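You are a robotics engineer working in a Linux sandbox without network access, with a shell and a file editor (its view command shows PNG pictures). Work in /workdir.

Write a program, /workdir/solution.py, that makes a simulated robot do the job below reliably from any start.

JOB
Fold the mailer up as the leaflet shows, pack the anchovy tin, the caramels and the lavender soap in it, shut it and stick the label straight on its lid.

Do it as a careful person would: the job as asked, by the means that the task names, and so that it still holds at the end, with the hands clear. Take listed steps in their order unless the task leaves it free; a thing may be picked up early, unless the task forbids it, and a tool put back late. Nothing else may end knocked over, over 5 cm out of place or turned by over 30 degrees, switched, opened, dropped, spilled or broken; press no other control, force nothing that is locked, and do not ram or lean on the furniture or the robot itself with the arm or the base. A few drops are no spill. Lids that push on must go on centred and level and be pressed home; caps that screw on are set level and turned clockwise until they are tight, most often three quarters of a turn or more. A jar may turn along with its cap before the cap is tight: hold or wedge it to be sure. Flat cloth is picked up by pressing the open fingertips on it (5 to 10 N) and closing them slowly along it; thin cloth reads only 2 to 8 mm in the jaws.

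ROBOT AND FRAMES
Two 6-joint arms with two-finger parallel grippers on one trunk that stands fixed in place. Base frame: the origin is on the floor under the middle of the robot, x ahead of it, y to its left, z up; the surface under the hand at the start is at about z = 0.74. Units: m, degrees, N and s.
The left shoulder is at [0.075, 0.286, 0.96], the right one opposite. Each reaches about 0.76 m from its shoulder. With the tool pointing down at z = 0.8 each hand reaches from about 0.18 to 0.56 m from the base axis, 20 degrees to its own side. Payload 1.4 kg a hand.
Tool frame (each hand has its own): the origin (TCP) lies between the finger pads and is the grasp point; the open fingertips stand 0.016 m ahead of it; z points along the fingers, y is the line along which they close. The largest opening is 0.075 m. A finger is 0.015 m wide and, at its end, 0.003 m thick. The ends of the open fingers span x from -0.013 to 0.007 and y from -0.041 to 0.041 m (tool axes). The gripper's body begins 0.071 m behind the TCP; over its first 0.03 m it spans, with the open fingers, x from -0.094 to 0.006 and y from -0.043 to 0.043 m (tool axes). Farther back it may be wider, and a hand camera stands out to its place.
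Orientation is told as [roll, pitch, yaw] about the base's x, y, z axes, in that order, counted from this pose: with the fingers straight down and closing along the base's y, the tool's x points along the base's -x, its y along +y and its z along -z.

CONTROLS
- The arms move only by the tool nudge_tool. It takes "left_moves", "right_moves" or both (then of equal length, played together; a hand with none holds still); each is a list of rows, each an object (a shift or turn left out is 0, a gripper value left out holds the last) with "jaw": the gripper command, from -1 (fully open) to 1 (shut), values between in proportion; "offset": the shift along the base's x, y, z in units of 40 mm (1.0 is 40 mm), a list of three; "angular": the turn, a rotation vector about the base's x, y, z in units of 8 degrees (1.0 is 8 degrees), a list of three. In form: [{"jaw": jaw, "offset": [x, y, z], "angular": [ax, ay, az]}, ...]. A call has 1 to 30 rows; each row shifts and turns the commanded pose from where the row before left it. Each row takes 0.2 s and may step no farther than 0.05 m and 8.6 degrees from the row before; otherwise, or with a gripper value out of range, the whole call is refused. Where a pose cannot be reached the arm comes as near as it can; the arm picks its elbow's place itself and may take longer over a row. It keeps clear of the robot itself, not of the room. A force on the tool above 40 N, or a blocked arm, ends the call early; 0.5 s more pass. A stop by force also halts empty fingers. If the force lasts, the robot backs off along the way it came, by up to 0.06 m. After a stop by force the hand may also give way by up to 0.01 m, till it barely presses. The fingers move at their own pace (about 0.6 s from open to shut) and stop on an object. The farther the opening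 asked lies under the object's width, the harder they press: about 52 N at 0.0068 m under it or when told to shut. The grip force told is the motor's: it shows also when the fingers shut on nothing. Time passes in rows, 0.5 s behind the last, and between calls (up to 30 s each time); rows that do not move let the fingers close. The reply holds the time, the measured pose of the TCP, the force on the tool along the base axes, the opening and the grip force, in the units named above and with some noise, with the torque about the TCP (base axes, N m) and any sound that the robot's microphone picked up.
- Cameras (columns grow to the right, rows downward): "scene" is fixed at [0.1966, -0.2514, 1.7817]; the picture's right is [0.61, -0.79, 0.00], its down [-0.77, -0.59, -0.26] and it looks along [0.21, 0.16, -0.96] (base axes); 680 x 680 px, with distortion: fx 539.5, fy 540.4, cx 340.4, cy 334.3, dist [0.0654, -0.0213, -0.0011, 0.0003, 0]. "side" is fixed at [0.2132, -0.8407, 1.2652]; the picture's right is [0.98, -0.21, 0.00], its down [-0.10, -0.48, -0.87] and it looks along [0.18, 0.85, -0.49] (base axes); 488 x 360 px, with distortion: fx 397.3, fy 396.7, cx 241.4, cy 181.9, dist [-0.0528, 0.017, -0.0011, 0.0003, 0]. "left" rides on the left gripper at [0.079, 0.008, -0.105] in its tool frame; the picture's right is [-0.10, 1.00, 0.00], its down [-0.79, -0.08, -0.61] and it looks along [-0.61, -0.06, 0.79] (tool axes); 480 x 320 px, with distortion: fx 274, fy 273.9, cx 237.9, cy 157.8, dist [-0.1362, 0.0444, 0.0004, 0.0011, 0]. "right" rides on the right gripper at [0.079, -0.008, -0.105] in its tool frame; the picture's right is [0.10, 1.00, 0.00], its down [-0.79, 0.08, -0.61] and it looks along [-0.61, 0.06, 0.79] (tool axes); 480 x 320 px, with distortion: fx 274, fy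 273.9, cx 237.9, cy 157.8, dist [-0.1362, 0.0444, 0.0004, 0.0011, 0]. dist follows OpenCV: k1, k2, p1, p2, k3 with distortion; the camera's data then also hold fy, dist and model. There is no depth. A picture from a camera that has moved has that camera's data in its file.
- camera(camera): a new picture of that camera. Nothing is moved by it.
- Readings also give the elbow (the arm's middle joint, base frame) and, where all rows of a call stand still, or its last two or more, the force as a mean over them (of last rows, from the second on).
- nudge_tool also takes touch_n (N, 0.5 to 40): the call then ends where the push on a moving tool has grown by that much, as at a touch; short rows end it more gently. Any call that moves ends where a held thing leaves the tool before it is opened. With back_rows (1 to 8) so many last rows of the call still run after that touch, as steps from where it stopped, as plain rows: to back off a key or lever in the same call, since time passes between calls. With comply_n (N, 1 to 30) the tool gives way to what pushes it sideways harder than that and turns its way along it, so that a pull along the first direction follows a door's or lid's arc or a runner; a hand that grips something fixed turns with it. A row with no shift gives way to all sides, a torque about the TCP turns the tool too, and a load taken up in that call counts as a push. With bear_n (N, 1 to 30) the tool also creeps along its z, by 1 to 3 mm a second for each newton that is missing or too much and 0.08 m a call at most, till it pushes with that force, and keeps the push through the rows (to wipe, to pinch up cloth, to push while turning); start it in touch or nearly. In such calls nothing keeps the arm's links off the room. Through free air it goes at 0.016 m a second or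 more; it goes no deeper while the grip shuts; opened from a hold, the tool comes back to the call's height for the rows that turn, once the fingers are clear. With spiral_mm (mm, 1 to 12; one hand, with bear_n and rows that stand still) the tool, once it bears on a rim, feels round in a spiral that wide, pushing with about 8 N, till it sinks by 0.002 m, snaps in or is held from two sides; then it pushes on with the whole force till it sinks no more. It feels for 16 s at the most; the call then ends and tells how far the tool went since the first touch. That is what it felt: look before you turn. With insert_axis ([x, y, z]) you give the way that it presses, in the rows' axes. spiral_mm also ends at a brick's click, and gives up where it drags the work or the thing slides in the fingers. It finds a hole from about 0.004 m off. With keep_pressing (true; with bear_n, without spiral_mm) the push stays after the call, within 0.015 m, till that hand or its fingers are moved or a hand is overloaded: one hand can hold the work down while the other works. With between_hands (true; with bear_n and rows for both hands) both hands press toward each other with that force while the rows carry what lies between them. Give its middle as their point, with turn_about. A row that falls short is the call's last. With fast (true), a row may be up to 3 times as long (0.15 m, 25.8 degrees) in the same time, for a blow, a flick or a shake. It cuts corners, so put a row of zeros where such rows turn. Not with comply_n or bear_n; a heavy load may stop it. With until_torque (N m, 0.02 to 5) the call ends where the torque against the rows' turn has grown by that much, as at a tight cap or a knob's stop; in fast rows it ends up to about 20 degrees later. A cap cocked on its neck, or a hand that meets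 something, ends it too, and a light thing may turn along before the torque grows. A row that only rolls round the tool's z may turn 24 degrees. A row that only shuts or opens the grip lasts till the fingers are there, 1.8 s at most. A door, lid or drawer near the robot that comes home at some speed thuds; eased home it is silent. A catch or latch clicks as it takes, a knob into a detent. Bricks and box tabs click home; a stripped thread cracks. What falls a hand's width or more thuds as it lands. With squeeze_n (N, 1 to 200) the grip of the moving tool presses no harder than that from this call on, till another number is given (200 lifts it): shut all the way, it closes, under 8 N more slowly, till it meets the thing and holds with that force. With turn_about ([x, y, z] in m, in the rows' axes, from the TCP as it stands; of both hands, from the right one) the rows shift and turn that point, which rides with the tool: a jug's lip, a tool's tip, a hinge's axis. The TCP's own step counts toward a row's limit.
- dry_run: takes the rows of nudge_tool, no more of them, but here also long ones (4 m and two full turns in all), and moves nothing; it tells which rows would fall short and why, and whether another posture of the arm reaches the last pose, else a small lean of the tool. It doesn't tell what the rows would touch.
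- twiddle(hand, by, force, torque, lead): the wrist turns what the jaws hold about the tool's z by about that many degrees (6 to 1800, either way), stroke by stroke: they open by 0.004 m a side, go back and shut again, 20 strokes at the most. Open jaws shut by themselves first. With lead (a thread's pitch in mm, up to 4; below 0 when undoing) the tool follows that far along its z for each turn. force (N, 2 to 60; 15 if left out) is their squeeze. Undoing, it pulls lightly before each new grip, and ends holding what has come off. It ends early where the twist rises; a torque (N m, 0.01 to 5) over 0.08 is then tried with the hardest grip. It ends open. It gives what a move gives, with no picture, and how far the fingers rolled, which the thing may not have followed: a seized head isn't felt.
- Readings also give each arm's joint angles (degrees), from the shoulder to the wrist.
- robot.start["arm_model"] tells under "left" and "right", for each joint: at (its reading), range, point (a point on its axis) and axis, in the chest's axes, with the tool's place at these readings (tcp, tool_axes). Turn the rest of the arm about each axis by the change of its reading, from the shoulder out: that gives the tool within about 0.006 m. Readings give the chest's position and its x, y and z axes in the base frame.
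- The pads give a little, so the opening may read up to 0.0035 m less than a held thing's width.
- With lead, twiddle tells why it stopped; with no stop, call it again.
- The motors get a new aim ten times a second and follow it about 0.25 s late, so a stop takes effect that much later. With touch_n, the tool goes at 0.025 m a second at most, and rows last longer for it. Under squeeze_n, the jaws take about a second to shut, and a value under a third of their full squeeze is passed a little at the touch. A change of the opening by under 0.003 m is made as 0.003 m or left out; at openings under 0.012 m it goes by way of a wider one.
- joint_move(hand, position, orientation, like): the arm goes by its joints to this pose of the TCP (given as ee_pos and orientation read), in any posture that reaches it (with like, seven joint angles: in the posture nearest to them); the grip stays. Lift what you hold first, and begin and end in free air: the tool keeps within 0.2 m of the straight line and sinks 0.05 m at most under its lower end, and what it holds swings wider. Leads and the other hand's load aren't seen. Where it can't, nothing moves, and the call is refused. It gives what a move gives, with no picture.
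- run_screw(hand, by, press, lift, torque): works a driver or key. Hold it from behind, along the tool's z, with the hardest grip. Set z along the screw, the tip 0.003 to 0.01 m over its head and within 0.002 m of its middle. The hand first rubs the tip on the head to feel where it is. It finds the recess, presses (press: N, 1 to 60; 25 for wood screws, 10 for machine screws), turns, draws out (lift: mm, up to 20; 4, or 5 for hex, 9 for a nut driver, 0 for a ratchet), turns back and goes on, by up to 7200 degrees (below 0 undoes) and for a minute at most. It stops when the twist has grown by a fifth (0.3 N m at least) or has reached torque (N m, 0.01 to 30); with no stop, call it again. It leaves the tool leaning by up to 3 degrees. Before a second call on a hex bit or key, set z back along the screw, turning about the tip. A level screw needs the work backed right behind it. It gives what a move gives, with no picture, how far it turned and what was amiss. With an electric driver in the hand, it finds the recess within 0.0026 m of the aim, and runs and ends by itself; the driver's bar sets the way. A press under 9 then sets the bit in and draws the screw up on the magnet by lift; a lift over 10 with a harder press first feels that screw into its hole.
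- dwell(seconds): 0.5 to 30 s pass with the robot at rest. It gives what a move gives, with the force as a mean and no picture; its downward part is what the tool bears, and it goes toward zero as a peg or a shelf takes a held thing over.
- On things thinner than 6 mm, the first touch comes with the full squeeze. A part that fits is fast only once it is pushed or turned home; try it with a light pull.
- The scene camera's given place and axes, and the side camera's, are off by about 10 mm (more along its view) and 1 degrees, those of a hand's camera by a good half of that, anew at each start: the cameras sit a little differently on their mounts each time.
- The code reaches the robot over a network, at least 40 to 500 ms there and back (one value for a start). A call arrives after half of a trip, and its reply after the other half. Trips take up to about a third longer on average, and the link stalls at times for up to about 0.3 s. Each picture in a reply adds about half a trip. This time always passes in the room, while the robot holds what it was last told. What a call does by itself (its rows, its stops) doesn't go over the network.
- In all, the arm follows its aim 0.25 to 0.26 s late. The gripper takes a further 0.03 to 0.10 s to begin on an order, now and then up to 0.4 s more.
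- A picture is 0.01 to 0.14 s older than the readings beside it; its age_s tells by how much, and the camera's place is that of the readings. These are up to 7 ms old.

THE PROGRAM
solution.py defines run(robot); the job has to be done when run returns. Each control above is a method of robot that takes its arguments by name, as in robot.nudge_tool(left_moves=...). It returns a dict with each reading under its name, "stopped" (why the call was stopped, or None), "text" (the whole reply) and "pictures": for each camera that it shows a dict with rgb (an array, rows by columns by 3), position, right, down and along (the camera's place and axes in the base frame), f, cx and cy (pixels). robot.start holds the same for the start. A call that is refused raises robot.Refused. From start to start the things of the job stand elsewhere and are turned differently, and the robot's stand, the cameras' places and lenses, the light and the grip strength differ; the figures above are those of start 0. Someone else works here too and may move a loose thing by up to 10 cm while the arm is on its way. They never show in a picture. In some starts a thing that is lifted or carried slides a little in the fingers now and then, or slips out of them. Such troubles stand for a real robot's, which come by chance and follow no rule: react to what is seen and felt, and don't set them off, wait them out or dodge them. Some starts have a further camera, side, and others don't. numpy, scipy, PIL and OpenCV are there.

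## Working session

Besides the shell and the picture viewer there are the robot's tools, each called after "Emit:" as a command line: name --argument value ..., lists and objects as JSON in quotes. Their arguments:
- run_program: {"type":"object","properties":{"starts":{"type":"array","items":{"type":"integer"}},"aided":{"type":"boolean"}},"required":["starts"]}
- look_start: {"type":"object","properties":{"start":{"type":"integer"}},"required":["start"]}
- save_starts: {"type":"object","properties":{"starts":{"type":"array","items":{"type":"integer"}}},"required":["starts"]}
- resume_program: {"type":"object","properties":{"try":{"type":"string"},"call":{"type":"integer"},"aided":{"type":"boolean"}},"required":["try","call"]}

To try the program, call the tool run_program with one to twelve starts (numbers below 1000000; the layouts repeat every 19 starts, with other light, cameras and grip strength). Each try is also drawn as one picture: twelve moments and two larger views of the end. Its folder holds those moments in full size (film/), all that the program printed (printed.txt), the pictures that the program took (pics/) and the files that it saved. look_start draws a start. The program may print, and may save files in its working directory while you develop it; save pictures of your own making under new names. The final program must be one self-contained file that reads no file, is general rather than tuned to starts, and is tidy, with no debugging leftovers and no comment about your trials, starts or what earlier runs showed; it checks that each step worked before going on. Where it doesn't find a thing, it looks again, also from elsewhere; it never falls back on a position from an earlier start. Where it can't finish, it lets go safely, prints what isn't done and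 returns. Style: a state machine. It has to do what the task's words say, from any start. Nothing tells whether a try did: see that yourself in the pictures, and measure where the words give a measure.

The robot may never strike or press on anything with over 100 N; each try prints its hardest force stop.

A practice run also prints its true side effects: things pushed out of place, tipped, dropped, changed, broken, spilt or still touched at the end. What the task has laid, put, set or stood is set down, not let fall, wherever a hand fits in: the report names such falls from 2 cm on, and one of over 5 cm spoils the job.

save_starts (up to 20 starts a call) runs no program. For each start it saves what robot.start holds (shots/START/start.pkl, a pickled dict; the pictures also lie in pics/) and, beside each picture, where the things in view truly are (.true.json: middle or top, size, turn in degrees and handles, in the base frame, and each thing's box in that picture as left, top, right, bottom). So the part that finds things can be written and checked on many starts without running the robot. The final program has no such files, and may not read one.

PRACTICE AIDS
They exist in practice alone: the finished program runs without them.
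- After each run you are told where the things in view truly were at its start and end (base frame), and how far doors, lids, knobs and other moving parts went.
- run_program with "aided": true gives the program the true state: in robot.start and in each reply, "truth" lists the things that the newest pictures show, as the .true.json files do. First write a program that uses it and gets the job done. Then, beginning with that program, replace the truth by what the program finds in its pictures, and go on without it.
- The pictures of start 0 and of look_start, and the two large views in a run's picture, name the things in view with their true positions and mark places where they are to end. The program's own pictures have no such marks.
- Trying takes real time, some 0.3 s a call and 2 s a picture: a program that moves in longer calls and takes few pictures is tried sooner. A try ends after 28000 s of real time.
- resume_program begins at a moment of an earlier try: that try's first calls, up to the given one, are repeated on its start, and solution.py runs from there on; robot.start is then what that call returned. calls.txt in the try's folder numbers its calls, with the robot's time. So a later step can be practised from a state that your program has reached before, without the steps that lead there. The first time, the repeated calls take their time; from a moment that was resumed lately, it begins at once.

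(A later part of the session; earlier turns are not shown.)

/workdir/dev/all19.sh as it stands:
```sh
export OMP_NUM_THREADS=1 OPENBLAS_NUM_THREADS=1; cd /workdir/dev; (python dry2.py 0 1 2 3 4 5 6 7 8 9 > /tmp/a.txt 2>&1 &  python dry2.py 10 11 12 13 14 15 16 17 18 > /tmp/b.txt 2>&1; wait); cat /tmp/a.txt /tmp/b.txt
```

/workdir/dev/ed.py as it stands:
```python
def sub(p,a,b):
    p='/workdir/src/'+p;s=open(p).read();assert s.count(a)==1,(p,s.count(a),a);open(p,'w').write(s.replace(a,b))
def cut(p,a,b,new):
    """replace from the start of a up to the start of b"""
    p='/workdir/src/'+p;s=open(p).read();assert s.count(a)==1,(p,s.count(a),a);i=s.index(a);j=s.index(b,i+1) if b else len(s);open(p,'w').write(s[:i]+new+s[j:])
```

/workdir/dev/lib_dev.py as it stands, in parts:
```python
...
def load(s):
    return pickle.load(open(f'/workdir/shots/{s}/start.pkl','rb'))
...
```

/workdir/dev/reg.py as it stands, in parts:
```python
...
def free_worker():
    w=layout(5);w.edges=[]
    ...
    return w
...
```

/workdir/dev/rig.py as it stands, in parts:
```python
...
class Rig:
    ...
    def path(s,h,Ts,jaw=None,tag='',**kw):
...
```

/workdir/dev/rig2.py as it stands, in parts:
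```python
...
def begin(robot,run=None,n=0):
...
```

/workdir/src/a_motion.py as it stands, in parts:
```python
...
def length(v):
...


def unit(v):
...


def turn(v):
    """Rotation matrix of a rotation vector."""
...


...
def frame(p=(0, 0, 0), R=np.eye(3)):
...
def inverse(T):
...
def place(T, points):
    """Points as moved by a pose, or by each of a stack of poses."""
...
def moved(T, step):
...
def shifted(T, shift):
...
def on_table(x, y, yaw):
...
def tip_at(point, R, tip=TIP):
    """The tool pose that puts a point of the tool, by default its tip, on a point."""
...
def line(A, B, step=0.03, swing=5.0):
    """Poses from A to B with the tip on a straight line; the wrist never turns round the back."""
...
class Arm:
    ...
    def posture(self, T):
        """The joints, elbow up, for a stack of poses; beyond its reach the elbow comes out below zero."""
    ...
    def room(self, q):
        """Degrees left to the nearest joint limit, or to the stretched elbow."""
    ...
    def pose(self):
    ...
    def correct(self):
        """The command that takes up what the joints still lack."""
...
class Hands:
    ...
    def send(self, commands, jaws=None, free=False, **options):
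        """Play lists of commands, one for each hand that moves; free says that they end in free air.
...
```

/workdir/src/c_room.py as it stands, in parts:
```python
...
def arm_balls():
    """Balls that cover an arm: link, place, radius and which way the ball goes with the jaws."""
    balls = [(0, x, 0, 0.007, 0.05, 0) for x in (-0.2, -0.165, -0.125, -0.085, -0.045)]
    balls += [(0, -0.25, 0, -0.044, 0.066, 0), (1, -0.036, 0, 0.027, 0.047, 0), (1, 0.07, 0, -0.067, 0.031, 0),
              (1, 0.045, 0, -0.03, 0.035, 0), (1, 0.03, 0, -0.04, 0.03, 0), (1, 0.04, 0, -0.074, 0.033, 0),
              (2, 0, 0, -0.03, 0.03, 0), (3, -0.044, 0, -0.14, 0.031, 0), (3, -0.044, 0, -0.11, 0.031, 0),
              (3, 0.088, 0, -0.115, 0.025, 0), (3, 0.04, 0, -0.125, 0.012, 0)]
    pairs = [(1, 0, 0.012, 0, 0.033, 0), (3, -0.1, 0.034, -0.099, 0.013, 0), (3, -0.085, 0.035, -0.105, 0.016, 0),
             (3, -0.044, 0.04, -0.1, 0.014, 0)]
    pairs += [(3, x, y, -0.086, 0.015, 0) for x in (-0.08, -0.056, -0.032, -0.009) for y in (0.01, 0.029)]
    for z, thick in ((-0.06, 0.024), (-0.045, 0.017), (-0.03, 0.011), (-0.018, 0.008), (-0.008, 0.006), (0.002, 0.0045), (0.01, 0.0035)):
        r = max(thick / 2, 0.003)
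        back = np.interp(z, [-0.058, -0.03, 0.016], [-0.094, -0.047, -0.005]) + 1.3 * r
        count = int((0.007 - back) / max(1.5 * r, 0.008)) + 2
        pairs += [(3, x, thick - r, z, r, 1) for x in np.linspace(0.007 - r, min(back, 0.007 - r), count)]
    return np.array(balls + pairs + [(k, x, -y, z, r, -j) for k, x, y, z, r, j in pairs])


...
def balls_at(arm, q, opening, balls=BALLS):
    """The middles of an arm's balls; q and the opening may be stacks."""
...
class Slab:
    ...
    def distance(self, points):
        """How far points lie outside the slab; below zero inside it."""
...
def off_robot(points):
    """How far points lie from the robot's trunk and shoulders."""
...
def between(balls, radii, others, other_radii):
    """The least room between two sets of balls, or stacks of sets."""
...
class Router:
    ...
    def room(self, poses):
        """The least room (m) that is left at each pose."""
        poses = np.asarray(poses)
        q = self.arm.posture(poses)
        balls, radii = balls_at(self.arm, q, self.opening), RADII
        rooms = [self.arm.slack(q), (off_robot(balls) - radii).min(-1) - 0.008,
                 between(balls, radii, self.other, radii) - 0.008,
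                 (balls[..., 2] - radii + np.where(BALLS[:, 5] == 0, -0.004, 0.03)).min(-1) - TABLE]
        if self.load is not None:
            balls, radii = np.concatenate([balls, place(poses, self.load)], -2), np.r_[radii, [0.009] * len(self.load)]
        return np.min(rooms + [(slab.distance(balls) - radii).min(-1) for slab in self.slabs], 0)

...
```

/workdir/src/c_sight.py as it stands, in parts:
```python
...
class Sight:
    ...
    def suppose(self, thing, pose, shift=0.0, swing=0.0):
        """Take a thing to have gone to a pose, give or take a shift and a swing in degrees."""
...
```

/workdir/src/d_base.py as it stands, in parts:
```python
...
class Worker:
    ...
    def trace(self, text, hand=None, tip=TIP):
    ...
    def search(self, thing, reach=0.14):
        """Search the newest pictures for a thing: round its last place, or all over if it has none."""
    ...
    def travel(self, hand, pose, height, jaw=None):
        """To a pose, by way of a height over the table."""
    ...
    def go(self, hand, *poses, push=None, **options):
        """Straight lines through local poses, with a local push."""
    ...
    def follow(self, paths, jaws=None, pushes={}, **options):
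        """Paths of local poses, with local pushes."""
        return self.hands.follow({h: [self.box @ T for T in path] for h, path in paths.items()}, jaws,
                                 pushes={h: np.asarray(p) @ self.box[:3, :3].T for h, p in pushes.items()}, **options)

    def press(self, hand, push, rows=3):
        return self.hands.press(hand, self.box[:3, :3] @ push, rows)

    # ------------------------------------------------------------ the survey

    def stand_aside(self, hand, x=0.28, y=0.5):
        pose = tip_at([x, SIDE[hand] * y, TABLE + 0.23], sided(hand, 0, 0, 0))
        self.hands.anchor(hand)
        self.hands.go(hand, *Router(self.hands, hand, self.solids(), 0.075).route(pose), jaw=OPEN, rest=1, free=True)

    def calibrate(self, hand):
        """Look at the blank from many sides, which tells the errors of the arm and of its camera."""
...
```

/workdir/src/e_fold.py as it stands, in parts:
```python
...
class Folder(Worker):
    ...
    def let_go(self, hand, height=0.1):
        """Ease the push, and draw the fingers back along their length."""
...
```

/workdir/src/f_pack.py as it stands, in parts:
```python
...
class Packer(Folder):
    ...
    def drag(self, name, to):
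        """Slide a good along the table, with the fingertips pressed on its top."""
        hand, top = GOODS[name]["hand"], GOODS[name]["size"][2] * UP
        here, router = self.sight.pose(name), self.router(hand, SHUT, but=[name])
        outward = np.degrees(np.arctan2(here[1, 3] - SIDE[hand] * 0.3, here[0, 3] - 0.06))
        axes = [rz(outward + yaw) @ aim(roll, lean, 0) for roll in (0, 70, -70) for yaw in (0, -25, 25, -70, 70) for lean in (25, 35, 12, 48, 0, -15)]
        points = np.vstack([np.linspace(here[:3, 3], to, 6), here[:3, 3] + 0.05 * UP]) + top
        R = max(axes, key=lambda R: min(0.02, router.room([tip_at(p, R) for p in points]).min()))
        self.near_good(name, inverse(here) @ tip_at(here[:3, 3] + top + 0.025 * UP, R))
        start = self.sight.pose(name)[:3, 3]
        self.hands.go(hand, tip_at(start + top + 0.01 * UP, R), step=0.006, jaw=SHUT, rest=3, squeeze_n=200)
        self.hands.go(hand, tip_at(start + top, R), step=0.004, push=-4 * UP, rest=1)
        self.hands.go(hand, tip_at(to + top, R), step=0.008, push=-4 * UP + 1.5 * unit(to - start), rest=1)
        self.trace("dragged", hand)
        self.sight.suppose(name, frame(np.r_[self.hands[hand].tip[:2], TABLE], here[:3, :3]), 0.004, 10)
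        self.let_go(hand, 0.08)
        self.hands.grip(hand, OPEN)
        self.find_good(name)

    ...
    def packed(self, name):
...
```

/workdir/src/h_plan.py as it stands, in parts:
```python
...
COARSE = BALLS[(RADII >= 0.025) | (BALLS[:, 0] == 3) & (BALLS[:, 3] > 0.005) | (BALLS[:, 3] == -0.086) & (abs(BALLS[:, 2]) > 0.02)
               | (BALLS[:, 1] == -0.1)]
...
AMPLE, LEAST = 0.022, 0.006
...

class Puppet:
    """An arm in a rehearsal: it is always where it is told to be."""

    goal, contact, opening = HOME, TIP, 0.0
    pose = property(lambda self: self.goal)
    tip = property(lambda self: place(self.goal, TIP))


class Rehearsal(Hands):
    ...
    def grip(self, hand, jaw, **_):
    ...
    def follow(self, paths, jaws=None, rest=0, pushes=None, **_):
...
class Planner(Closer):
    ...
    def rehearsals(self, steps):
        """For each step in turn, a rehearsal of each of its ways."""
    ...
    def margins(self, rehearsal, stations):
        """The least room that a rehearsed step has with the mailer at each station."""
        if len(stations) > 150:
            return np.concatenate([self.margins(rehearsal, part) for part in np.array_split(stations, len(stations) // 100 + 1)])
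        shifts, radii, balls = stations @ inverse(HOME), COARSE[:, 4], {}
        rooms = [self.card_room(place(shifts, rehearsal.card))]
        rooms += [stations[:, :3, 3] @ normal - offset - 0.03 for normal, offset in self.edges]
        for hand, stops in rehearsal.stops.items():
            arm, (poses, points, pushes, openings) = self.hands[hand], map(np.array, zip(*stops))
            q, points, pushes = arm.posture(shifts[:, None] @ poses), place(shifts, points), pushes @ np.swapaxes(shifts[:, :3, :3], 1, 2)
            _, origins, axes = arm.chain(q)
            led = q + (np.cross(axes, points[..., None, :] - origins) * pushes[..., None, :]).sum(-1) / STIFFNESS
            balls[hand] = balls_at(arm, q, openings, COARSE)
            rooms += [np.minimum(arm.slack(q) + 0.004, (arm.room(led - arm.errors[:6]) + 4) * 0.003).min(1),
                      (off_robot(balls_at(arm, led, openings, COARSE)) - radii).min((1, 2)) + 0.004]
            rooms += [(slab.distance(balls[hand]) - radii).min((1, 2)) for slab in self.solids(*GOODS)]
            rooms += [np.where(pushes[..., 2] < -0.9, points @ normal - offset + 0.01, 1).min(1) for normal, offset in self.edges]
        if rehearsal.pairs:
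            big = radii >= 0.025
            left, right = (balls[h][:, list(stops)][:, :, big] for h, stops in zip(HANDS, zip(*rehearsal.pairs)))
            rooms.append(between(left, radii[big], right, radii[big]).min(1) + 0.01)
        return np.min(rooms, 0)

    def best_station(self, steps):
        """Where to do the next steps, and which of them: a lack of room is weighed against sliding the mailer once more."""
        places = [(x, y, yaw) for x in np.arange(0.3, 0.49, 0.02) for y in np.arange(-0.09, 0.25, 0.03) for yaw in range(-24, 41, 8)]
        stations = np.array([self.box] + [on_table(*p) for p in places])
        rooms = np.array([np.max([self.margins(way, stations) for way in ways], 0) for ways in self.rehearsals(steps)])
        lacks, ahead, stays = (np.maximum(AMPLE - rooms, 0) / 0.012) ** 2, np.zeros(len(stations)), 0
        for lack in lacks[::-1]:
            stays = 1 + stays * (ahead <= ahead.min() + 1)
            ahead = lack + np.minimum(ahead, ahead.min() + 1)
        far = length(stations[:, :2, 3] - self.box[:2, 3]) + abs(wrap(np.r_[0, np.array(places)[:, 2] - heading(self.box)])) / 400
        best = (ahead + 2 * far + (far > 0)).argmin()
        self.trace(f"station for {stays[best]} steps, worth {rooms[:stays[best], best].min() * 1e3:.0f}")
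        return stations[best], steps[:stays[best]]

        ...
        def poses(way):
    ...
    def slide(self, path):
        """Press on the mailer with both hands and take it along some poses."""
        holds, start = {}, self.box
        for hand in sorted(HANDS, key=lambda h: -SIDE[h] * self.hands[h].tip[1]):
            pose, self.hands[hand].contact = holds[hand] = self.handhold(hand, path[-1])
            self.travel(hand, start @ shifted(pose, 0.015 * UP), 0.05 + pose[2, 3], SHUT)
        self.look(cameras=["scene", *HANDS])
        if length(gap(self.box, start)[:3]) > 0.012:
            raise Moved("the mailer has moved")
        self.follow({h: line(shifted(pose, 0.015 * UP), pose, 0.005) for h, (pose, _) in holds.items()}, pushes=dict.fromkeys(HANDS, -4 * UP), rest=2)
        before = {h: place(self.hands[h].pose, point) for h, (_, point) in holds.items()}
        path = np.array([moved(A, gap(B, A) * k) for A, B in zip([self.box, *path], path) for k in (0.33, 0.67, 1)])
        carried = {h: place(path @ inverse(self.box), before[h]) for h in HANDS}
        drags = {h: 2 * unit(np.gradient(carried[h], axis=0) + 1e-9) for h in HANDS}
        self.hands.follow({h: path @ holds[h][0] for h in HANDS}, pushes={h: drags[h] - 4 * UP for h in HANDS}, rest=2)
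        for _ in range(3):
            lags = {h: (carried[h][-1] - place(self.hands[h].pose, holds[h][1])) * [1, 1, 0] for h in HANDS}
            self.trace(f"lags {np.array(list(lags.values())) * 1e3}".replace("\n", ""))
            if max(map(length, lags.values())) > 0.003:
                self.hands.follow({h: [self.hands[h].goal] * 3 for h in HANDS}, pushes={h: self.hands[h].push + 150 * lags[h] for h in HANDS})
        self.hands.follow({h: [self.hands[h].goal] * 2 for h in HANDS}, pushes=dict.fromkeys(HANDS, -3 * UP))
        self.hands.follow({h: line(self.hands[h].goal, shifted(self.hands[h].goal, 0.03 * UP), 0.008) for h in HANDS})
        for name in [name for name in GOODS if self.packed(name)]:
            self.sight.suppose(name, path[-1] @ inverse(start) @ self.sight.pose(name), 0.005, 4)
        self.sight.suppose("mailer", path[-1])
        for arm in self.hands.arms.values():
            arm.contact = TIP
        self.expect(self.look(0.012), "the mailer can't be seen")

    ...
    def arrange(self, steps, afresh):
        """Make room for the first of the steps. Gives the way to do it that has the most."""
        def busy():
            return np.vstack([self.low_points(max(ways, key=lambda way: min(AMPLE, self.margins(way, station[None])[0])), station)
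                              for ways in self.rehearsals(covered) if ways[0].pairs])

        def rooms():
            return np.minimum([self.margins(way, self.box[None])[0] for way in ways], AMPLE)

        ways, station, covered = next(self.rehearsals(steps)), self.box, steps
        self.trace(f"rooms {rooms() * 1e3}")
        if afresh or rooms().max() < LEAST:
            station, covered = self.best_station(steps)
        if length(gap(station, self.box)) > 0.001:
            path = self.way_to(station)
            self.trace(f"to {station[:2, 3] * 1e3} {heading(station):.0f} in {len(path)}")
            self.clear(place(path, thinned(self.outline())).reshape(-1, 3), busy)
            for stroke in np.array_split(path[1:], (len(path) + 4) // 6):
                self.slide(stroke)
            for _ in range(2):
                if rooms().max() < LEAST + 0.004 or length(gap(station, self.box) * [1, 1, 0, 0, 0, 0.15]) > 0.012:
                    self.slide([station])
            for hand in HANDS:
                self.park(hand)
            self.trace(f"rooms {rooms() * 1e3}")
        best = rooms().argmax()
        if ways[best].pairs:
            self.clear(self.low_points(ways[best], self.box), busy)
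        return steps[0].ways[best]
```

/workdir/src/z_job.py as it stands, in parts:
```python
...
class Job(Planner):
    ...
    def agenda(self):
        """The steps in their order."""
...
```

```bash
cd /workdir/dev; cat > mkpairs.py <<'EOF'
from reg import *
w=free_worker();steps=w.agenda();rng=np.random.default_rng(1);R=[r for ways in w.rehearsals(steps) for r in ways if r.pairs];out=[]
def dist(T):
    b={h:balls_at(a,a.posture(T[h]),0.03) for h,a in w.hands.arms.items()};d=length(b['left'][:,None]-b['right'])-RADII[:,None]-RADII;i,j=np.unravel_index(d.argmin(),d.shape);return d.min(),unit(b['left'][i]-b['right'][j])
while len(out)<170:
    r=R[rng.integers(len(R))];p=r.pairs[rng.integers(len(r.pairs))];B=frame([rng.uniform(.34,.44),rng.uniform(-.1,.2),0.06],rz(rng.uniform(-25,30)))
    T={h:B@r.stops[h][k][0] for h,k in zip(HANDS,p)};T={h:frame(t[:3,3],turn(rng.normal(0,0.1,3))@t[:3,:3]) for h,t in T.items()}
    for _ in range(3):
        d,u=dist(T);T={h:shifted(t,SIDE[h]*u*(0.07-d)/2) for h,t in T.items()}
    d,u=dist(T);E={h:shifted(t,-SIDE[h]*u*0.042) for h,t in T.items()}
    if abs(d-0.07)<0.01 and all(a.room(a.posture(X[h]))>5 and (off_robot(balls_at(a,a.posture(X[h]),0.03))-RADII).min()>0.02 for X in (T,E) for h,a in w.hands.arms.items()): out.append((T,u))
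pickle.dump(out,open('pairs.pkl','wb'))
EOF
python mkpairs.py; cat > ../solution.py <<'EOF'
import sys; sys.path.insert(0,'/workdir/dev')
from rig2 import *
def run(robot):
    w,spy=begin(robot,69,58);out=[]
    for T,u in pickle.load(open('/workdir/dev/pairs.pkl','rb')):
        rows={}
        for h in HANDS:
            s=gap(T[h],w.hands[h].command)
            rows[h+'_moves']=[{'offset':(s[:3]/0.04).tolist(),'angular':(np.degrees(s[3:])/8).tolist(),'jaw':0.2}]+[{'offset':(-SIDE[h]*u*0.0015/0.04).tolist()}]*28
        try: r=robot.dry_run(**rows);out.append((T,u,r['text']))
        except robot.Refused as e: print(e)
    print(out[0][2][:700]);pickle.dump(out,open('probe.pkl','wb'))
EOF
```

```text
(no output)
```

Emit:
resume_program --try "069_start5" --call 58

```text
start 5: the program ran to its end; ended at 134 s after 170 calls; force stops 0; side effects: none; picture: runs/072_start5/film.png
truly, at the start (base frame, m): mailer middle [0.387, -0.059, 0.741], turned -102.0 degrees; anchovy tin middle [0.393, 0.273, 0.749], turned -74.0 degrees; mailer inside top [0.391, -0.06, 0.743], turned -102.0 degrees; caramels middle [0.613, 0.199, 0.749], turned 107.0 degrees; lavender soap middle [0.326, -0.37, 0.749], turned 77.0 degrees; label middle [0.448, -0.416, 0.815], turned -95.0 degrees; mailer left front ear middle [0.326, 0.078, 0.741], turned to -0.0 degrees (shut 90.0, open 0.0); mailer front wall middle [0.299, -0.04, 0.741], turned to 0.0 degrees (shut 90.0, open 0.0); mailer left outer wall middle [0.415, 0.068, 0.741], turned to -0.0 degrees (shut 90.0, open 0.0); mailer right front ear middle [0.274, -0.159, 0.741], turned to -0.0 degrees (shut 90.0, open 0.0); mailer left wall top middle [0.422, 0.102, 0.741], turned to 0.0 degrees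 (shut 90.0, open 0.0); mailer right outer wall middle [0.359, -0.186, 0.741], turned to -0.0 degrees (shut 90.0, open 0.0); mailer right wall top middle [0.352, -0.22, 0.741], turned to 0.0 degrees (shut 90.0, open 0.0); mailer left inner wall middle [0.429, 0.135, 0.741], turned to 0.0 degrees (shut 90.0, open 0.0); mailer right inner wall middle [0.345, -0.254, 0.741], turned to 0.0 degrees (shut 90.0, open 0.0); mailer right back ear middle [0.448, -0.197, 0.741], turned to 0.0 degrees (shut 90.0, open 0.0)
truly, at the end (base frame, m): mailer middle [0.387, -0.059, 0.741], turned -102.0 degrees; anchovy tin middle [0.393, 0.273, 0.749], turned -74.0 degrees; mailer inside top [0.391, -0.06, 0.743], turned -102.0 degrees; caramels middle [0.613, 0.199, 0.749], turned 107.0 degrees; lavender soap middle [0.326, -0.37, 0.749], turned 77.0 degrees; label middle [0.448, -0.416, 0.815], turned -95.0 degrees; label feeder middle [0.484, -0.419, 0.777], turned -95.0 degrees; mailer right inner wall middle [0.345, -0.254, 0.741], turned to 0.0 degrees (shut 90.0, open 0.0); mailer right wall top middle [0.352, -0.22, 0.741], turned to 0.0 degrees (shut 90.0, open 0.0); mailer right outer wall middle [0.359, -0.186, 0.741], turned to -0.0 degrees (shut 90.0, open 0.0); mailer right front ear middle [0.274, -0.159, 0.741], turned to -0.0 degrees (shut 90.0, open 0.0); mailer right back ear middle [0.448, -0.197, 0.741], turned to 0.0 degrees (shut 90.0, open 0.0)
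truly, parts that move: mailer left front ear turns from 90 (shut) to 0 (open) degrees: -0 at the start, -0 to -0 on the way, -0 at the end; mailer front wall turns from 90 (shut) to 0 (open) degrees: 0 at the start, 0 to 0 on the way, 0 at the end; mailer left outer wall turns from 90 (shut) to 0 (open) degrees: -0 at the start, -0 to -0 on the way, -0 at the end; mailer right front ear turns from 90 (shut) to 0 (open) degrees: -0 at the start, -0 to -0 on the way, -0 at the end; mailer left wall top turns from 90 (shut) to 0 (open) degrees: 0 at the start, 0 to 0 on the way, 0 at the end; mailer right outer wall turns from 90 (shut) to 0 (open) degrees: -0 at the start, -0 to -0 on the way, -0 at the end; mailer right wall top turns from 90 (shut) to 0 (open) degrees: 0 at the start, 0 to 0 on the way, 0 at the end; mailer left inner wall turns from 90 (shut) to 0 (open) degrees: 0 at the start, 0 to 0 on the way, 0 at the end
every row is in reach
```

```bash
cd /workdir/dev; cat > t33.py <<'EOF'
from reg import *
w=free_worker();P=pickle.load(open('/workdir/runs/072_start5/probe.pkl','rb'))
print([t[:260] for _,_,t in P if 'every' not in t][:2],sum('every' in t for _,_,t in P))
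res=[]
for T,u,t in P:
    m=re.search(r'row (\d+)[^;]*other arm',t)
    k=int(m[1]) if m else None
    if 'every' in t or m:
        X={h:shifted(T[h],-SIDE[h]*u*0.0015*((k or 29)-1)) for h in HANDS}
        b={h:balls_at(a,a.posture(X[h]),0.03) for h,a in w.hands.arms.items()};d=length(b['left'][:,None]-b['right'])-RADII[:,None]-RADII;i,j=np.unravel_index(d.argmin(),d.shape)
        res.append((tuple(sorted((int(BALLS[i,0]),int(BALLS[j,0])))),k,round(d.min()*1e3),i,j))
for c in sorted({r[0] for r in res}): print(c,'hit',sorted(r[2] for r in res if r[0]==c and r[1]),'free',sorted(r[2] for r in res if r[0]==c and not r[1]))
EOF
python t33.py
```

```text
['right hand would fall short: row 1 (row 1: joint 4 at its end (1 is at the shoulder); short by 0.404 m and 75.0 degrees; another posture of the arm reaches the last pose)'] 169
(0, 1) hit [] free [-9, -4, -2, -1, -1, 0, 5, 7, 8]
(0, 3) hit [] free [-2]
(1, 1) hit [] free [-11, -8]
(3, 3) hit [] free [-14, -14, -14, -14, -14, -14, -14, -14, -14, -14, -14, -14, -14, -14, -14, -14, -14, -14, -14, -14, -14, -14, -14, -14, -14, -14, -14, -14, -14, -14, -14, -14, -14, -14, -14, -14, -14, -14, -14, -14, -14, -14, -14, -14, -14, -14, -14, -14, -14, -14, -14, -14, -14, -14, -14, -14, -14, -14, -14, -14, -14, -14, -14, -14, -14, -14, -14, -14, -14, -14, -14, -14, -14, -14, -14, -14, -14, -14, -14, -14, -14, -14, -14, -14, -14, -14, -14, -14, -14, -14, -14, -14, -14, -14, -14, -14, -14, -14, -14, -14, -14, -14, -14, -14, -14, -14, -14, -14, -14, -14, -14, -14, -14, -14, -14, -14, -14, -14, -14, -14, -14, -14, -14, -14, -14, -7, -5, -5, -5, -5, -5, -4, -4, -4, -4, -4, -4, -4, -4, -4, -3, -3, -3, -3, -3, -3, -3, -3, -3, -3, -3, -3, -3, -3, -2, -2, -2]
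```

```bash
cd /workdir/dev; cat > ../solution.py <<'EOF'
import sys; sys.path.insert(0,'/workdir/dev')
from rig2 import *
def run(robot):
    w,spy=begin(robot,69,58);out=[];P=pickle.load(open('/workdir/dev/pairs.pkl','rb'));rng=np.random.default_rng(0);L,R=w.hands['left'],w.hands['right']
    for T,u in P[:22]:
        try: w.travel('left',T['left'],0.1,0.2)
        except Trouble as e: continue
        bl=balls_at(L,L.q,L.opening);n=0
        def dist(X):
            b=balls_at(R,R.posture(X),0.075);d=length(bl[:,None]-b)-RADII[:,None]-RADII;i,j=np.unravel_index(d.argmin(),d.shape);return d.min(),unit(bl[i]-b[j]),i,j
        for _ in range(300):
            X=shifted(P[rng.integers(len(P))][0]['right'],rng.normal(0,0.04,3)+[0,0,0.03])
            for _ in range(3):
                d,u,i,j=dist(X);X=shifted(X,u*(d-0.07))
            d,u,i,j=dist(X);E=shifted(X,u*0.084)
            if BALLS[i,0]==3 and BALLS[j,0]==3 and rng.random()<0.9: continue
            if abs(d-0.07)>0.01 or not all(R.room(R.posture(Y))>5 and (off_robot(balls_at(R,R.posture(Y),0.075))-RADII).min()>0.02 for Y in(X,E)): continue
            rows=[];last=R.command
            for Y in line(R.command,X,0.2,30)[-5:]:
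                s=gap(Y,last);last=Y;rows.append({'offset':(s[:3]/0.04).tolist(),'angular':(np.degrees(s[3:])/8).tolist()})
            k0=len(rows);rows+=[{'offset':(u*0.0035/0.04).tolist()}]*24
            t=robot.dry_run(right_moves=rows)['text'];out.append((bl,L.q.copy(),X,u,k0,t));n+=1
            if n==8: break
    pickle.dump(out,open('probe.pkl','wb'))
EOF
cat > t33.py <<'EOF'
from reg import *
w=free_worker();P=pickle.load(open(sorted(glob.glob('/workdir/runs/*/probe.pkl'))[-1],'rb'));R=w.hands['right']
print(len(P),[p[-1][:300] for p in P if 'every' not in p[-1]][:2]);res=[]
for bl,ql,X,u,k0,t in P:
    m=re.search(r'row (\d+): the arm would meet the other arm; short by ([\d.]+)',t)
    k=int(m[1])-k0 if m else None
    if 'every' in t or m and k>0:
        Y=shifted(X,u*(0.0035*(k or 24)-(float(m[2]) if m else 0)*0))
        b=balls_at(R,R.posture(Y),0.075);d=length(bl[:,None]-b)-RADII[:,None]-RADII;i,j=np.unravel_index(d.argmin(),d.shape)
        res.append((tuple(sorted((int(BALLS[i,0]),int(BALLS[j,0])))),k,round(d.min()*1e3),i,j))
for c in sorted({r[0] for r in res}): print(c,'hit',sorted(r[2] for r in res if r[0]==c and r[1]),'free',sorted(r[2] for r in res if r[0]==c and not r[1]))
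EOF
```

```text
(no output)
```

Emit:
resume_program --try "069_start5" --call 58

```text
start 5: the program ran to its end; ended at 267 s after 230 calls; force stops 0; side effects: none; picture: runs/073_start5/film.png
truly, at the start (base frame, m): mailer middle [0.387, -0.059, 0.741], turned -102.0 degrees; anchovy tin middle [0.393, 0.273, 0.749], turned -74.0 degrees; mailer inside top [0.391, -0.06, 0.743], turned -102.0 degrees; caramels middle [0.613, 0.199, 0.749], turned 107.0 degrees; lavender soap middle [0.326, -0.37, 0.749], turned 77.0 degrees; label middle [0.448, -0.416, 0.815], turned -95.0 degrees; mailer left front ear middle [0.326, 0.078, 0.741], turned to -0.0 degrees (shut 90.0, open 0.0); mailer front wall middle [0.299, -0.04, 0.741], turned to 0.0 degrees (shut 90.0, open 0.0); mailer left outer wall middle [0.415, 0.068, 0.741], turned to -0.0 degrees (shut 90.0, open 0.0); mailer right front ear middle [0.274, -0.159, 0.741], turned to -0.0 degrees (shut 90.0, open 0.0); mailer left wall top middle [0.422, 0.102, 0.741], turned to 0.0 degrees (shut 90.0, open 0.0); mailer right outer wall middle [0.359, -0.186, 0.741], turned to -0.0 degrees (shut 90.0, open 0.0); mailer right wall top middle [0.352, -0.22, 0.741], turned to 0.0 degrees (shut 90.0, open 0.0); mailer left inner wall middle [0.429, 0.135, 0.741], turned to 0.0 degrees (shut 90.0, open 0.0); mailer right inner wall middle [0.345, -0.254, 0.741], turned to 0.0 degrees (shut 90.0, open 0.0); mailer right back ear middle [0.448, -0.197, 0.741], turned to 0.0 degrees (shut 90.0, open 0.0)
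truly, at the end (base frame, m): mailer middle [0.387, -0.059, 0.741], turned -102.0 degrees; anchovy tin middle [0.393, 0.273, 0.749], turned -74.0 degrees; mailer inside top [0.391, -0.06, 0.743], turned -102.0 degrees; caramels middle [0.613, 0.199, 0.749], turned 107.0 degrees; lavender soap middle [0.326, -0.37, 0.749], turned 77.0 degrees; label middle [0.448, -0.416, 0.815], turned -95.0 degrees; mailer left inner wall middle [0.429, 0.135, 0.741], turned to 0.0 degrees (shut 90.0, open 0.0); mailer left wall top middle [0.422, 0.102, 0.741], turned to 0.0 degrees (shut 90.0, open 0.0); mailer left outer wall middle [0.415, 0.068, 0.741], turned to -0.0 degrees (shut 90.0, open 0.0); mailer left back ear middle [0.5, 0.04, 0.741], turned to 0.0 degrees (shut 90.0, open 0.0); mailer left front ear middle [0.326, 0.078, 0.741], turned to -0.0 degrees (shut 90.0, open 0.0); mailer left lid wing middle [0.587, 0.01, 0.741], turned to 0.0 degrees (shut 90.0, open 0.0); mailer back wall middle [0.476, -0.079, 0.741], turned to -0.0 degrees (shut 90.0, open 0.0); mailer front wall middle [0.299, -0.04, 0.741], turned to 0.0 degrees (shut 90.0, open 0.0); mailer lid middle [0.562, -0.097, 0.741], turned to -0.0 degrees (shut 90.0, open 0.0); label feeder middle [0.484, -0.419, 0.777], turned -95.0 degrees
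truly, parts that move: mailer left front ear turns from 90 (shut) to 0 (open) degrees: -0 at the start, -0 to -0 on the way, -0 at the end; mailer front wall turns from 90 (shut) to 0 (open) degrees: 0 at the start, 0 to 0 on the way, 0 at the end; mailer left outer wall turns from 90 (shut) to 0 (open) degrees: -0 at the start, -0 to -0 on the way, -0 at the end; mailer right front ear turns from 90 (shut) to 0 (open) degrees: -0 at the start, -0 to -0 on the way, -0 at the end; mailer left wall top turns from 90 (shut) to 0 (open) degrees: 0 at the start, 0 to 0 on the way, 0 at the end; mailer right outer wall turns from 90 (shut) to 0 (open) degrees: -0 at the start, -0 to -0 on the way, -0 at the end; mailer right wall top turns from 90 (shut) to 0 (open) degrees: 0 at the start, 0 to 0 on the way, 0 at the end; mailer left inner wall turns from 90 (shut) to 0 (open) degrees: 0 at the start, 0 to 0 on the way, 0 at the end
```

```bash
cd /workdir/dev; python t33.py
```

```text
176 ['right hand would fall short: row 22, 23, 24, 25, 26, 27 (row 22: the arm would meet the other arm; short by 0.005 m and 0.0 degrees; no clear posture reaches the last pose from here)', 'right hand would fall short: row 1, 2 (row 1: joint 4 at its end (1 is at the shoulder); short by 0.019 m and 5.0 degrees; another posture of the arm reaches the last pose)']
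(0, 1) hit [-15, -14, -11, -11, -11, -10, -7, -7, -1, 9, 10, 13, 21, 24, 25, 31] free [-14, -14, 5, 10, 12, 12, 14, 22, 34]
(0, 3) hit [-15, -11, -11, -7, -7, -4, 0, 6, 11] free [-14, -14, -7]
(1, 1) hit [] free [-9, -3]
(1, 3) hit [-17, -17, -14, -11, -11, -11, -7, -7, -7, -7, -4, -4, -4, -3, -3, -3, 0, 0, 0, 0, 0, 0, 3, 3, 3, 3, 4, 6, 7, 7, 7] free [-19, -17, -17, -15, -14, -14, -14, -14, -14, -14, -14, -14, -14, -14, -14, -14, -14, -14, -14, -14]
(3, 3) hit [] free [-15, -14, -14, -14, -14, -14, -14, -14, -14, -14, -14, -14, -14, -14, -14, -14, -14, -14, -14, -14, -14, -14, -14, -14, -14, -14, -14, -14, -14, -14, -14, -14, -14, -14, -14, -14, -14, -14, -14, -14, -14, -14, -14, -14, -14, -14, -14, -14, -14, -14, -14, -14, -14, -14, -14, -14, -14, -14, -14, -14, -14, -11, -9, -9, -6, -5, -4, -4, -4, -4, -4, -4, -4, -4, -4, -3, -3, -3, -3, -3, -2, -1]
```

```bash
cd /workdir/dev; cat >> t33.py <<'EOF'
for r in sorted(res,key=lambda r:-r[2]):
    if r[2]>4: print('hit ' if r[1] else 'free',r[2],(BALLS[r[3],:5]*[1,1e3,1e3,1e3,1e3]).astype(int),(BALLS[r[4],:5]*[1,1e3,1e3,1e3,1e3]).astype(int))
EOF
python t33.py | tail -22; sed -n 1,60p coll.py | cut -c1-220 | head -30
```

```text
(1, 3) hit [-17, -17, -14, -11, -11, -11, -7, -7, -7, -7, -4, -4, -4, -3, -3, -3, 0, 0, 0, 0, 0, 0, 3, 3, 3, 3, 4, 6, 7, 7, 7] free [-19, -17, -17, -15, -14, -14, -14, -14, -14, -14, -14, -14, -14, -14, -14, -14, -14, -14, -14, -14]
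(3, 3) hit [] free [-15, -14, -14, -14, -14, -14, -14, -14, -14, -14, -14, -14, -14, -14, -14, -14, -14, -14, -14, -14, -14, -14, -14, -14, -14, -14, -14, -14, -14, -14, -14, -14, -14, -14, -14, -14, -14, -14, -14, -14, -14, -14, -14, -14, -14, -14, -14, -14, -14, -14, -14, -14, -14, -14, -14, -14, -14, -14, -14, -14, -14, -11, -9, -9, -6, -5, -4, -4, -4, -4, -4, -4, -4, -4, -4, -3, -3, -3, -3, -3, -2, -1]
free 34 [  1  70   0 -67  31] [   0 -250    0  -44   66]
hit  31 [   0 -165    0    7   50] [  1  70   0 -67  31]
hit  25 [   0 -250    0  -44   66] [  1  70   0 -67  31]
hit  24 [   0 -165    0    7   50] [  1  70   0 -67  31]
free 22 [  1  70   0 -67  31] [  0 -85   0   7  50]
hit  21 [  1  70   0 -67  31] [   0 -250    0  -44   66]
free 14 [  1  70   0 -67  31] [   0 -125    0    7   50]
hit  13 [  1  70   0 -67  31] [   0 -250    0  -44   66]
free 12 [  1  70   0 -67  31] [   0 -125    0    7   50]
free 12 [  1  70   0 -67  31] [   0 -125    0    7   50]
hit  11 [   0 -250    0  -44   66] [ 3  4  0 10  3]
free 10 [  1  70   0 -67  31] [   0 -125    0    7   50]
hit  10 [   0 -250    0  -44   66] [  1  70   0 -67  31]
hit  9 [  1  70   0 -67  31] [   0 -250    0  -44   66]
hit  7 [  1  70   0 -67  31] [  3  -1   8 -45   8]
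hit  7 [  1   0 -12   0  33] [ 3 -6  0 10  3]
hit  7 [  1   0 -12   0  33] [  3 -78  12 -60  12]
hit  6 [   0 -250    0  -44   66] [   3 -100  -34  -99   13]
hit  6 [  1   0 -12   0  33] [  3 -78 -12 -60  12]
free 5 [  1  70   0 -67  31] [  0 -85   0   7  50]
from devrun import *
from sol import *
import re,collections
st=pickle.load(open('/workdir/shots/5/start.pkl','rb'))
A={h:Arm(h,st) for h in HANDS}
D=pickle.load(open('/workdir/runs/016_start5/dry.pkl','rb'))
def frames(arm,q):
    T,p,a=arm.chain(q)
    d=p[3]-p[2];d=d-a[3]*(d@a[3]);d=turn(a[3]*np.arctan2(0.06,0.245))@unit(d)
    fore=frame(p[3],np.c_[d,a[3],np.cross(d,a[3])])
    l4=frame(p[3],np.c_[-a[4],a[3],np.cross(-a[4],a[3])])
    l5=frame(p[5],np.c_[-a[4],np.cross(a[5],-a[4]),a[5]])
    return np.array([fore,l4,l5,T])
S_=[];c=collections.Counter()
for d in D:
    m=re.search(r'right hand would fall short.*?\(row (\d+): ([^;]*); short by ([\d.]+)',d['text'])
    why=m.group(2) if m else 'none';c[d['kind'],why]+=1
    k=int(m.group(1))-1 if m else None
    if m and ('meet' not in why or k==0): continue
    kind='hh' if (m and 'other' in why) else 'body' if m else d['kind']
    q=d['qr'][-1] if k is None else (d['qr'][k]+d['qr'][k-1])/2
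    S_.append((kind,d['jaw']==OPEN,k is not None,frames(A['left'],d['ql']),frames(A['right'],q)))
print(c)
kind=np.array([s[0]=='hh' for s in S_]);op=np.array([s[1] for s in S_]);hit=np.array([s[2] for s in S_]);FL=np.array([s[3] for s in S_]);FR=np.array([s[4] for s in S_])
# link, x,y,z,r, mirrored, finger
M=[(0,-.18,0,0,.03,0,0),(0,-.13,0,0,.03,0,0),(0,-.085,0,0,.03,0,0),(0,-.04,0,0,.03,0,0),(1,0,.012,0,.033,1,0),(1,.03,0,-.04,.03,0,0),(1,.03,0,-.074,.035,0,0),(2,0,0,-.035,.033,0,0),
   (3,-.044,0,-.14,.033,0,0),(3,-.044,0,-.11,.035,0,0),(3,-.075,.022,-.087,.022,1,0),(3,-.044,.024,-.087,.022,1,0),(3,-.012,.022,-.087,.022,1,0),
   (3,-.005,.012,-.055,.013,1,1),(3,-.035,.012,-.055,.013,1,1),(3,-.065,.012,-.06,.013,1,1),(3,-.002,.005,-.025,.009,1,1),(3,-.025,.005,-.025,.009,1,1),(3,-.003,.002,0,.009,1,1),(3,.088,0,-.115,.02,0,0),(3,.04,0,-.125,.0
M=np.array(M);link=M[:,0].astype(int)
def spheres(F,m):
```

```bash
cd /workdir/dev; cat > t34.py <<'EOF'
from reg import *
from scipy.optimize import differential_evolution as de
w=free_worker();P=pickle.load(open('/workdir/runs/073_start5/probe.pkl','rb'));R,L=w.hands['right'],w.hands['left'];Q=[];hit=[]
for bl,ql,X,u,k0,t in P:
    m=re.search(r'row (\d+): the arm would meet the other arm; short by ([\d.]+)',t);k=int(m[1])-k0 if m else None
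    if 'every' in t or m and k>0: Q.append((ql,R.posture(shifted(X,u*(0.0035*((k-.5) if k else 24))))));hit.append(bool(k))
Q=np.array(Q);hit=np.array(hit);bl,br=balls_at(L,Q[:,0],0.03),balls_at(R,Q[:,1],0.075);d0=between(bl,RADII,br,RADII)
def d(p):
    e=np.array([[1,p[0],0,p[1],p[2],0]]);el,er=balls_at(L,Q[:,0],0.03,e),balls_at(R,Q[:,1],0.075,e)
    return np.minimum(between(el,e[:,4],br,RADII),between(bl,RADII,er,e[:,4]))
def cost(p):
    x=d(p);return (np.maximum(np.minimum(x,d0)[hit]-0.005,0)**2).sum()*5+(np.maximum(np.minimum(d0,0)-x,0)**2).sum()*0.2
r=de(cost,[(0,.15),(-.14,0),(.01,.06)],seed=0,maxiter=30,popsize=10);x=np.minimum(d(r.x),d0);print(r.x*1e3,np.sort(x[hit])[-14:]*1e3,np.sort(x[~hit])[:10]*1e3)
EOF
python t34.py
```

```text
[115.2 -68.9  10. ] [ 5.2  5.2  5.2  5.3  5.8  6.4  7.2  7.9  8.   8.7  8.7  8.7 10.4 12.3] [-38.1 -32.1 -22.7 -19.3 -18.7 -18.6 -17.4 -17.  -17.  -15.2]
```

```bash
cd /workdir/dev; python - <<'EOF'
from ed import *
sub('c_room.py','(1, 0.07, 0, -0.067, 0.031, 0),','(1, 0.07, 0, -0.067, 0.031, 0),\n              (1, 0.103, 0, -0.069, 0.025, 0),')
sub('c_room.py','0.025, 0),\n              (1, 0.045','0.025, 0), (1, 0.045')
sub('d_base.py','''    # ------------------------------------------------------------ the survey''','''    def take_along(self, hands, shifts):
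        """Move a thing on which these hands press over the table, by a stack of ever greater shifts, and lift off it."""
        arms = {h: self.hands[h] for h in hands}
        paths = {h: shifts @ tip_at(place(arm.pose, arm.contact), arm.goal[:3, :3], arm.contact) for h, arm in arms.items()}
        drags = {h: 2 * unit(np.gradient(place(paths[h], arm.contact), axis=0) + 1e-9) for h, arm in arms.items()}
        self.hands.follow(paths, pushes={h: drags[h] - 4 * UP for h in arms}, rest=2)
        for _ in range(4):
            lags = [(place(arm.goal, arm.contact) - place(arm.pose, arm.contact)) * [1, 1, 0] for arm in arms.values()]
            self.trace(f"lags {np.array(lags)[:, :2].ravel() * 1e3}")
            if max(map(length, lags)) < 0.003:
                break
            for arm, lag in zip(arms.values(), lags):
                arm.push = 2 * lag / max(length(lag), 0.004) - 4 * UP
            self.hands.send({h: [arm.correct()] * 3 for h, arm in arms.items()})
        self.hands.follow({h: [arm.goal] * 2 for h, arm in arms.items()}, pushes=dict.fromkeys(arms, -3 * UP))
        self.hands.follow({h: line(arm.goal, shifted(arm.goal, 0.025 * UP), 0.008) for h, arm in arms.items()})
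        for arm in arms.values():
            arm.contact = TIP

    # ------------------------------------------------------------ the survey''')
cut('f_pack.py','''        self.hands.go(hand, tip_at(to + top, R), step=0.008''','''        self.hands.grip(hand, OPEN)
        self.find_good''','''        self.take_along([hand], np.array([frame(shift) for shift in np.linspace(0, to - start, int(length(to - start) / 0.01) + 3)]))
        self.trace("dragged", hand)
        self.sight.suppose(name, frame(to, here[:3, :3]), 0.004, 10)
        self.let_go(hand, 0.05)
''')
cut('h_plan.py','''        before = {h: place(self.hands[h].pose, point)''','''        for name in [name for name in GOODS if self.packed(name)]''','''        self.take_along(HANDS, np.array([moved(A, gap(B, A) * k) for A, B in zip([self.box, *path], path) for k in (0.33, 0.67, 1)]) @ inverse(self.box))
''')
sub('h_plan.py','''        for arm in self.hands.arms.values():
            arm.contact = TIP
''','')
sub('h_plan.py','''            balls[hand] = balls_at(arm, q, openings, COARSE)
''','''            balls, ordered[hand] = balls_at(arm, q, openings, COARSE), balls_at(arm, led, openings, COARSE)
''')
sub('h_plan.py','radii, balls = stations @','radii, ordered = stations @')
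sub('h_plan.py','off_robot(balls_at(arm, led, openings, COARSE))','off_robot(ordered[hand])')
sub('h_plan.py','slab.distance(balls[hand])','slab.distance(balls)')
cut('h_plan.py','            big = radii >= 0.025','        return np.min(rooms, 0)\n\n    def best','''            near, (left, right) = COARSE[:, 0] < 2, (ordered[h][:, list(stops)] for h, stops in zip(HANDS, zip(*rehearsal.pairs)))
            rooms += [between(one[:, :, near], radii[near], other, radii).min(1) + 0.002 for one, other in ((left, right), (right, left))]
''')
sub('h_plan.py','''        lacks, ahead, stays = (np.maximum(AMPLE - rooms, 0) / 0.012) ** 2, np.zeros(len(stations)), 0
''','''        lacks = (np.maximum(AMPLE - rooms, 0) / 0.014) ** 2 + 0.5 * apart(stations, on_table(0.38, 0, 0))
        ahead, stays = np.zeros(len(stations)), 0
''')
cut('h_plan.py','        far = length(stations','        self.trace(f"station for','''        far = apart(stations, self.box)
        best = (ahead + 2 * far + (far > 1e-4)).argmin()
''')
sub('h_plan.py','''class Puppet:''','''def apart(poses, pose):
    """How far poses on the table are from one; a turn counts by how far it takes a point 0.15 m out."""
    return np.hypot(length(poses[..., :3, 3] - pose[:3, 3]), 0.15 * length(poses[..., :3, 0] - pose[:3, 0]))


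class Puppet:''')
sub('h_plan.py','if length(gap(station, self.box)) > 0.001:','if apart(station, self.box) > 0.001:')
sub('h_plan.py','length(gap(station, self.box) * [1, 1, 0, 0, 0, 0.15]) > 0.012','apart(station, self.box) > 0.012')
sub('h_plan.py','if length(gap(self.box, start)[:3]) > 0.012:','if apart(start, self.box) > 0.012:')
EOF
bash all19.sh | cut -c1-230; python reg.py | head -3
```

```text
L0 [417.2 -56.7] 1: <[380.  90.] 0 in 9> clr-a drag clr-c drag w b f b e e e e s s s s p p p w w <[360.  30.] -8 in 5> t l l 687 calls 28s
L1 [276.9 174.4] -14: <[340. 210.] 24 in 10> clr-a drag w7 b f11 b e <[340.   0.] -16 in 21> clr-l drag e e <[320. 210.] 16 in 14> e s11 s <[360.  30.] -8 in 12> s s14 p p p w w t l l 795 calls 50s
L2 [342.1 135.5] 36: <[380.  30.] 0 in 11> clr-a drag w b f b e e <[320.   0.] -16 in 6> clr-l drag e e7 <[360.   0.] 0 in 5> s s s s p p p w w t l l 701 calls 40s
L3 [393.  -42.7] 148: <[380.  30.] 40 in 21> clr-a drag clr-c drag w b <[380.  30.] 0 in 9> f b e e e e s s s s p p p drag w w t <[380.   0.] -8 in 4> l l 742 calls 39s
L4 [266.7  39.7] -9: <[340. 210.] 32 in 21> clr-a drag clr-c drag w7 b <[380. 120.] 0 in 10> f b e e e e s s s s p p p drag w w11 <[380.  30.] -16 in 7> t l l 762 calls 40s
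L5 [388.5 -56.9] -12: <[380.   0.] 0 in 5> clr-a drag clr-c drag w b f b e e e e s s s s p p p w w t <[380.   0.] -8 in 3> l l 677 calls 28s
L6 [476.1 120.2] 6: <[460. 120.] 8 in 2> w <[380. -30.] 0 in 13> b f b e e clr-l drag e e s s s s p p drag p w w t l l 684 calls 38s
L7 [387.6  73.1] -3: <[380. 150.] 8 in 6> clr-a drag clr-c drag w14 b f b e e <[320. 180.] 8 in 5> e10 e s s8 <[360.  90.] 0 in 7> s s p p p drag w w t10 <[360.  30.] -8 in 5> l l why {} [[ 12.4  -5.9 124.5  50.4  78.1 -11.5]]
why {'joint': 22, 'robot': -10} [[ 25.1  -7.7 165.2 -22.6 104.3 -90.7]]
TROUBLE the right hand has no room at [ 0.4 -0.3  0.9] ['stick_label', 'peel_label'] 680 calls 41s
L8 [407.5  66.6] -28: <[400.  30.] 0 in 6> w b f b e e <[340.   0.] -16 in 6> e <[360.   0.] 0 in 5> e clr-l drag s s s s p p p w w t l l 677 calls 41s
L9 [387.6  44.5] -26: w b f <[380.  30.] -8 in 5> clr-a drag b e e e <[360.   0.] 0 in 4> e s s s s p p drag p w w t l l 674 calls 43s
L10 [382.6 159. ] 3: <[400. 150.] 8 in 3> w b f <[380. -30.] 0 in 13> clr-l drag b e e e e s s s s p p p w w t l l 673 calls 36s
L11 [367.9 108.4] 52: <[380.  90.] 40 in 4> w b <[380. -60.] 0 in 13> f clr-l drag b e e e11 e s s s s p p p w w t l l 673 calls 36s
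L12 [380.   52.3] -15: w b f clr-a drag b <[380. -30.] 0 in 6> e e e e s s s s p p p w w t l l 649 calls 33s
L13 [409.5  95.7] 126: <[360.  30.] 24 in 24> clr-l drag w b f <[380. -30.] 0 in 7> b e e e e s s s s p p p w w t l l 693 calls 34s
L14 [398.1  75.4] -17: w <[380.  90.] 0 in 5> clr-a drag b f b e e e10 e s s s s p p drag p w w <[360.  30.] -8 in 5> t l l 674 calls 39s
L15 [460.5  16.9] -96: <[400.  30.] 0 in 19> clr-c drag w b f b e e e e s s s s p p p w w t8 <[380.   0.] -8 in 4> l l 683 calls 24s
L16 [413.7 114.9] 67: <[400.   0.] 0 in 15> w b f clr-l drag b e e <[380. -30.] -16 in 5> e <[360.   0.] 0 in 5> e s s s s p drag p p w w t l l 708 calls 40s
L17 [383.7 -45.1] 37: w b <[380. -30.] 0 in 8> f b e e e e s s s s p p p w w t l l 645 calls 35s
L18 [396.7 132.3] -10: w b8 f clr-a drag b <[380. 120.] 0 in 3> e e e8 e s14 s s s p p p drag w w15 <[380.  30.] -16 in 7> t l l why {} [[ 11.5  -1.5 120.4  50.3  77.9 -12.4]]
why {'joint': 9, 'robot': -26} [[ 30.7 -16.9 169.6 -13.4 115.8 -77.6]]
TROUBLE the right hand has no room at [ 0.3 -0.3  0.9] ['stick_label', 'peel_label'] 638 calls 37s
[[-148.  -88.    2.  -88.    2. -118.]
 [ 173.  118.  175.   88.  178.  118.]]
crease the front and back  right  x36 rbody3r15@19/47 ..43 lJ2=37@6/17 | y-11 rbody1r47@19/47 ..9 hands | w-12 hands ..45 lbody3r25@12/17 |
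```

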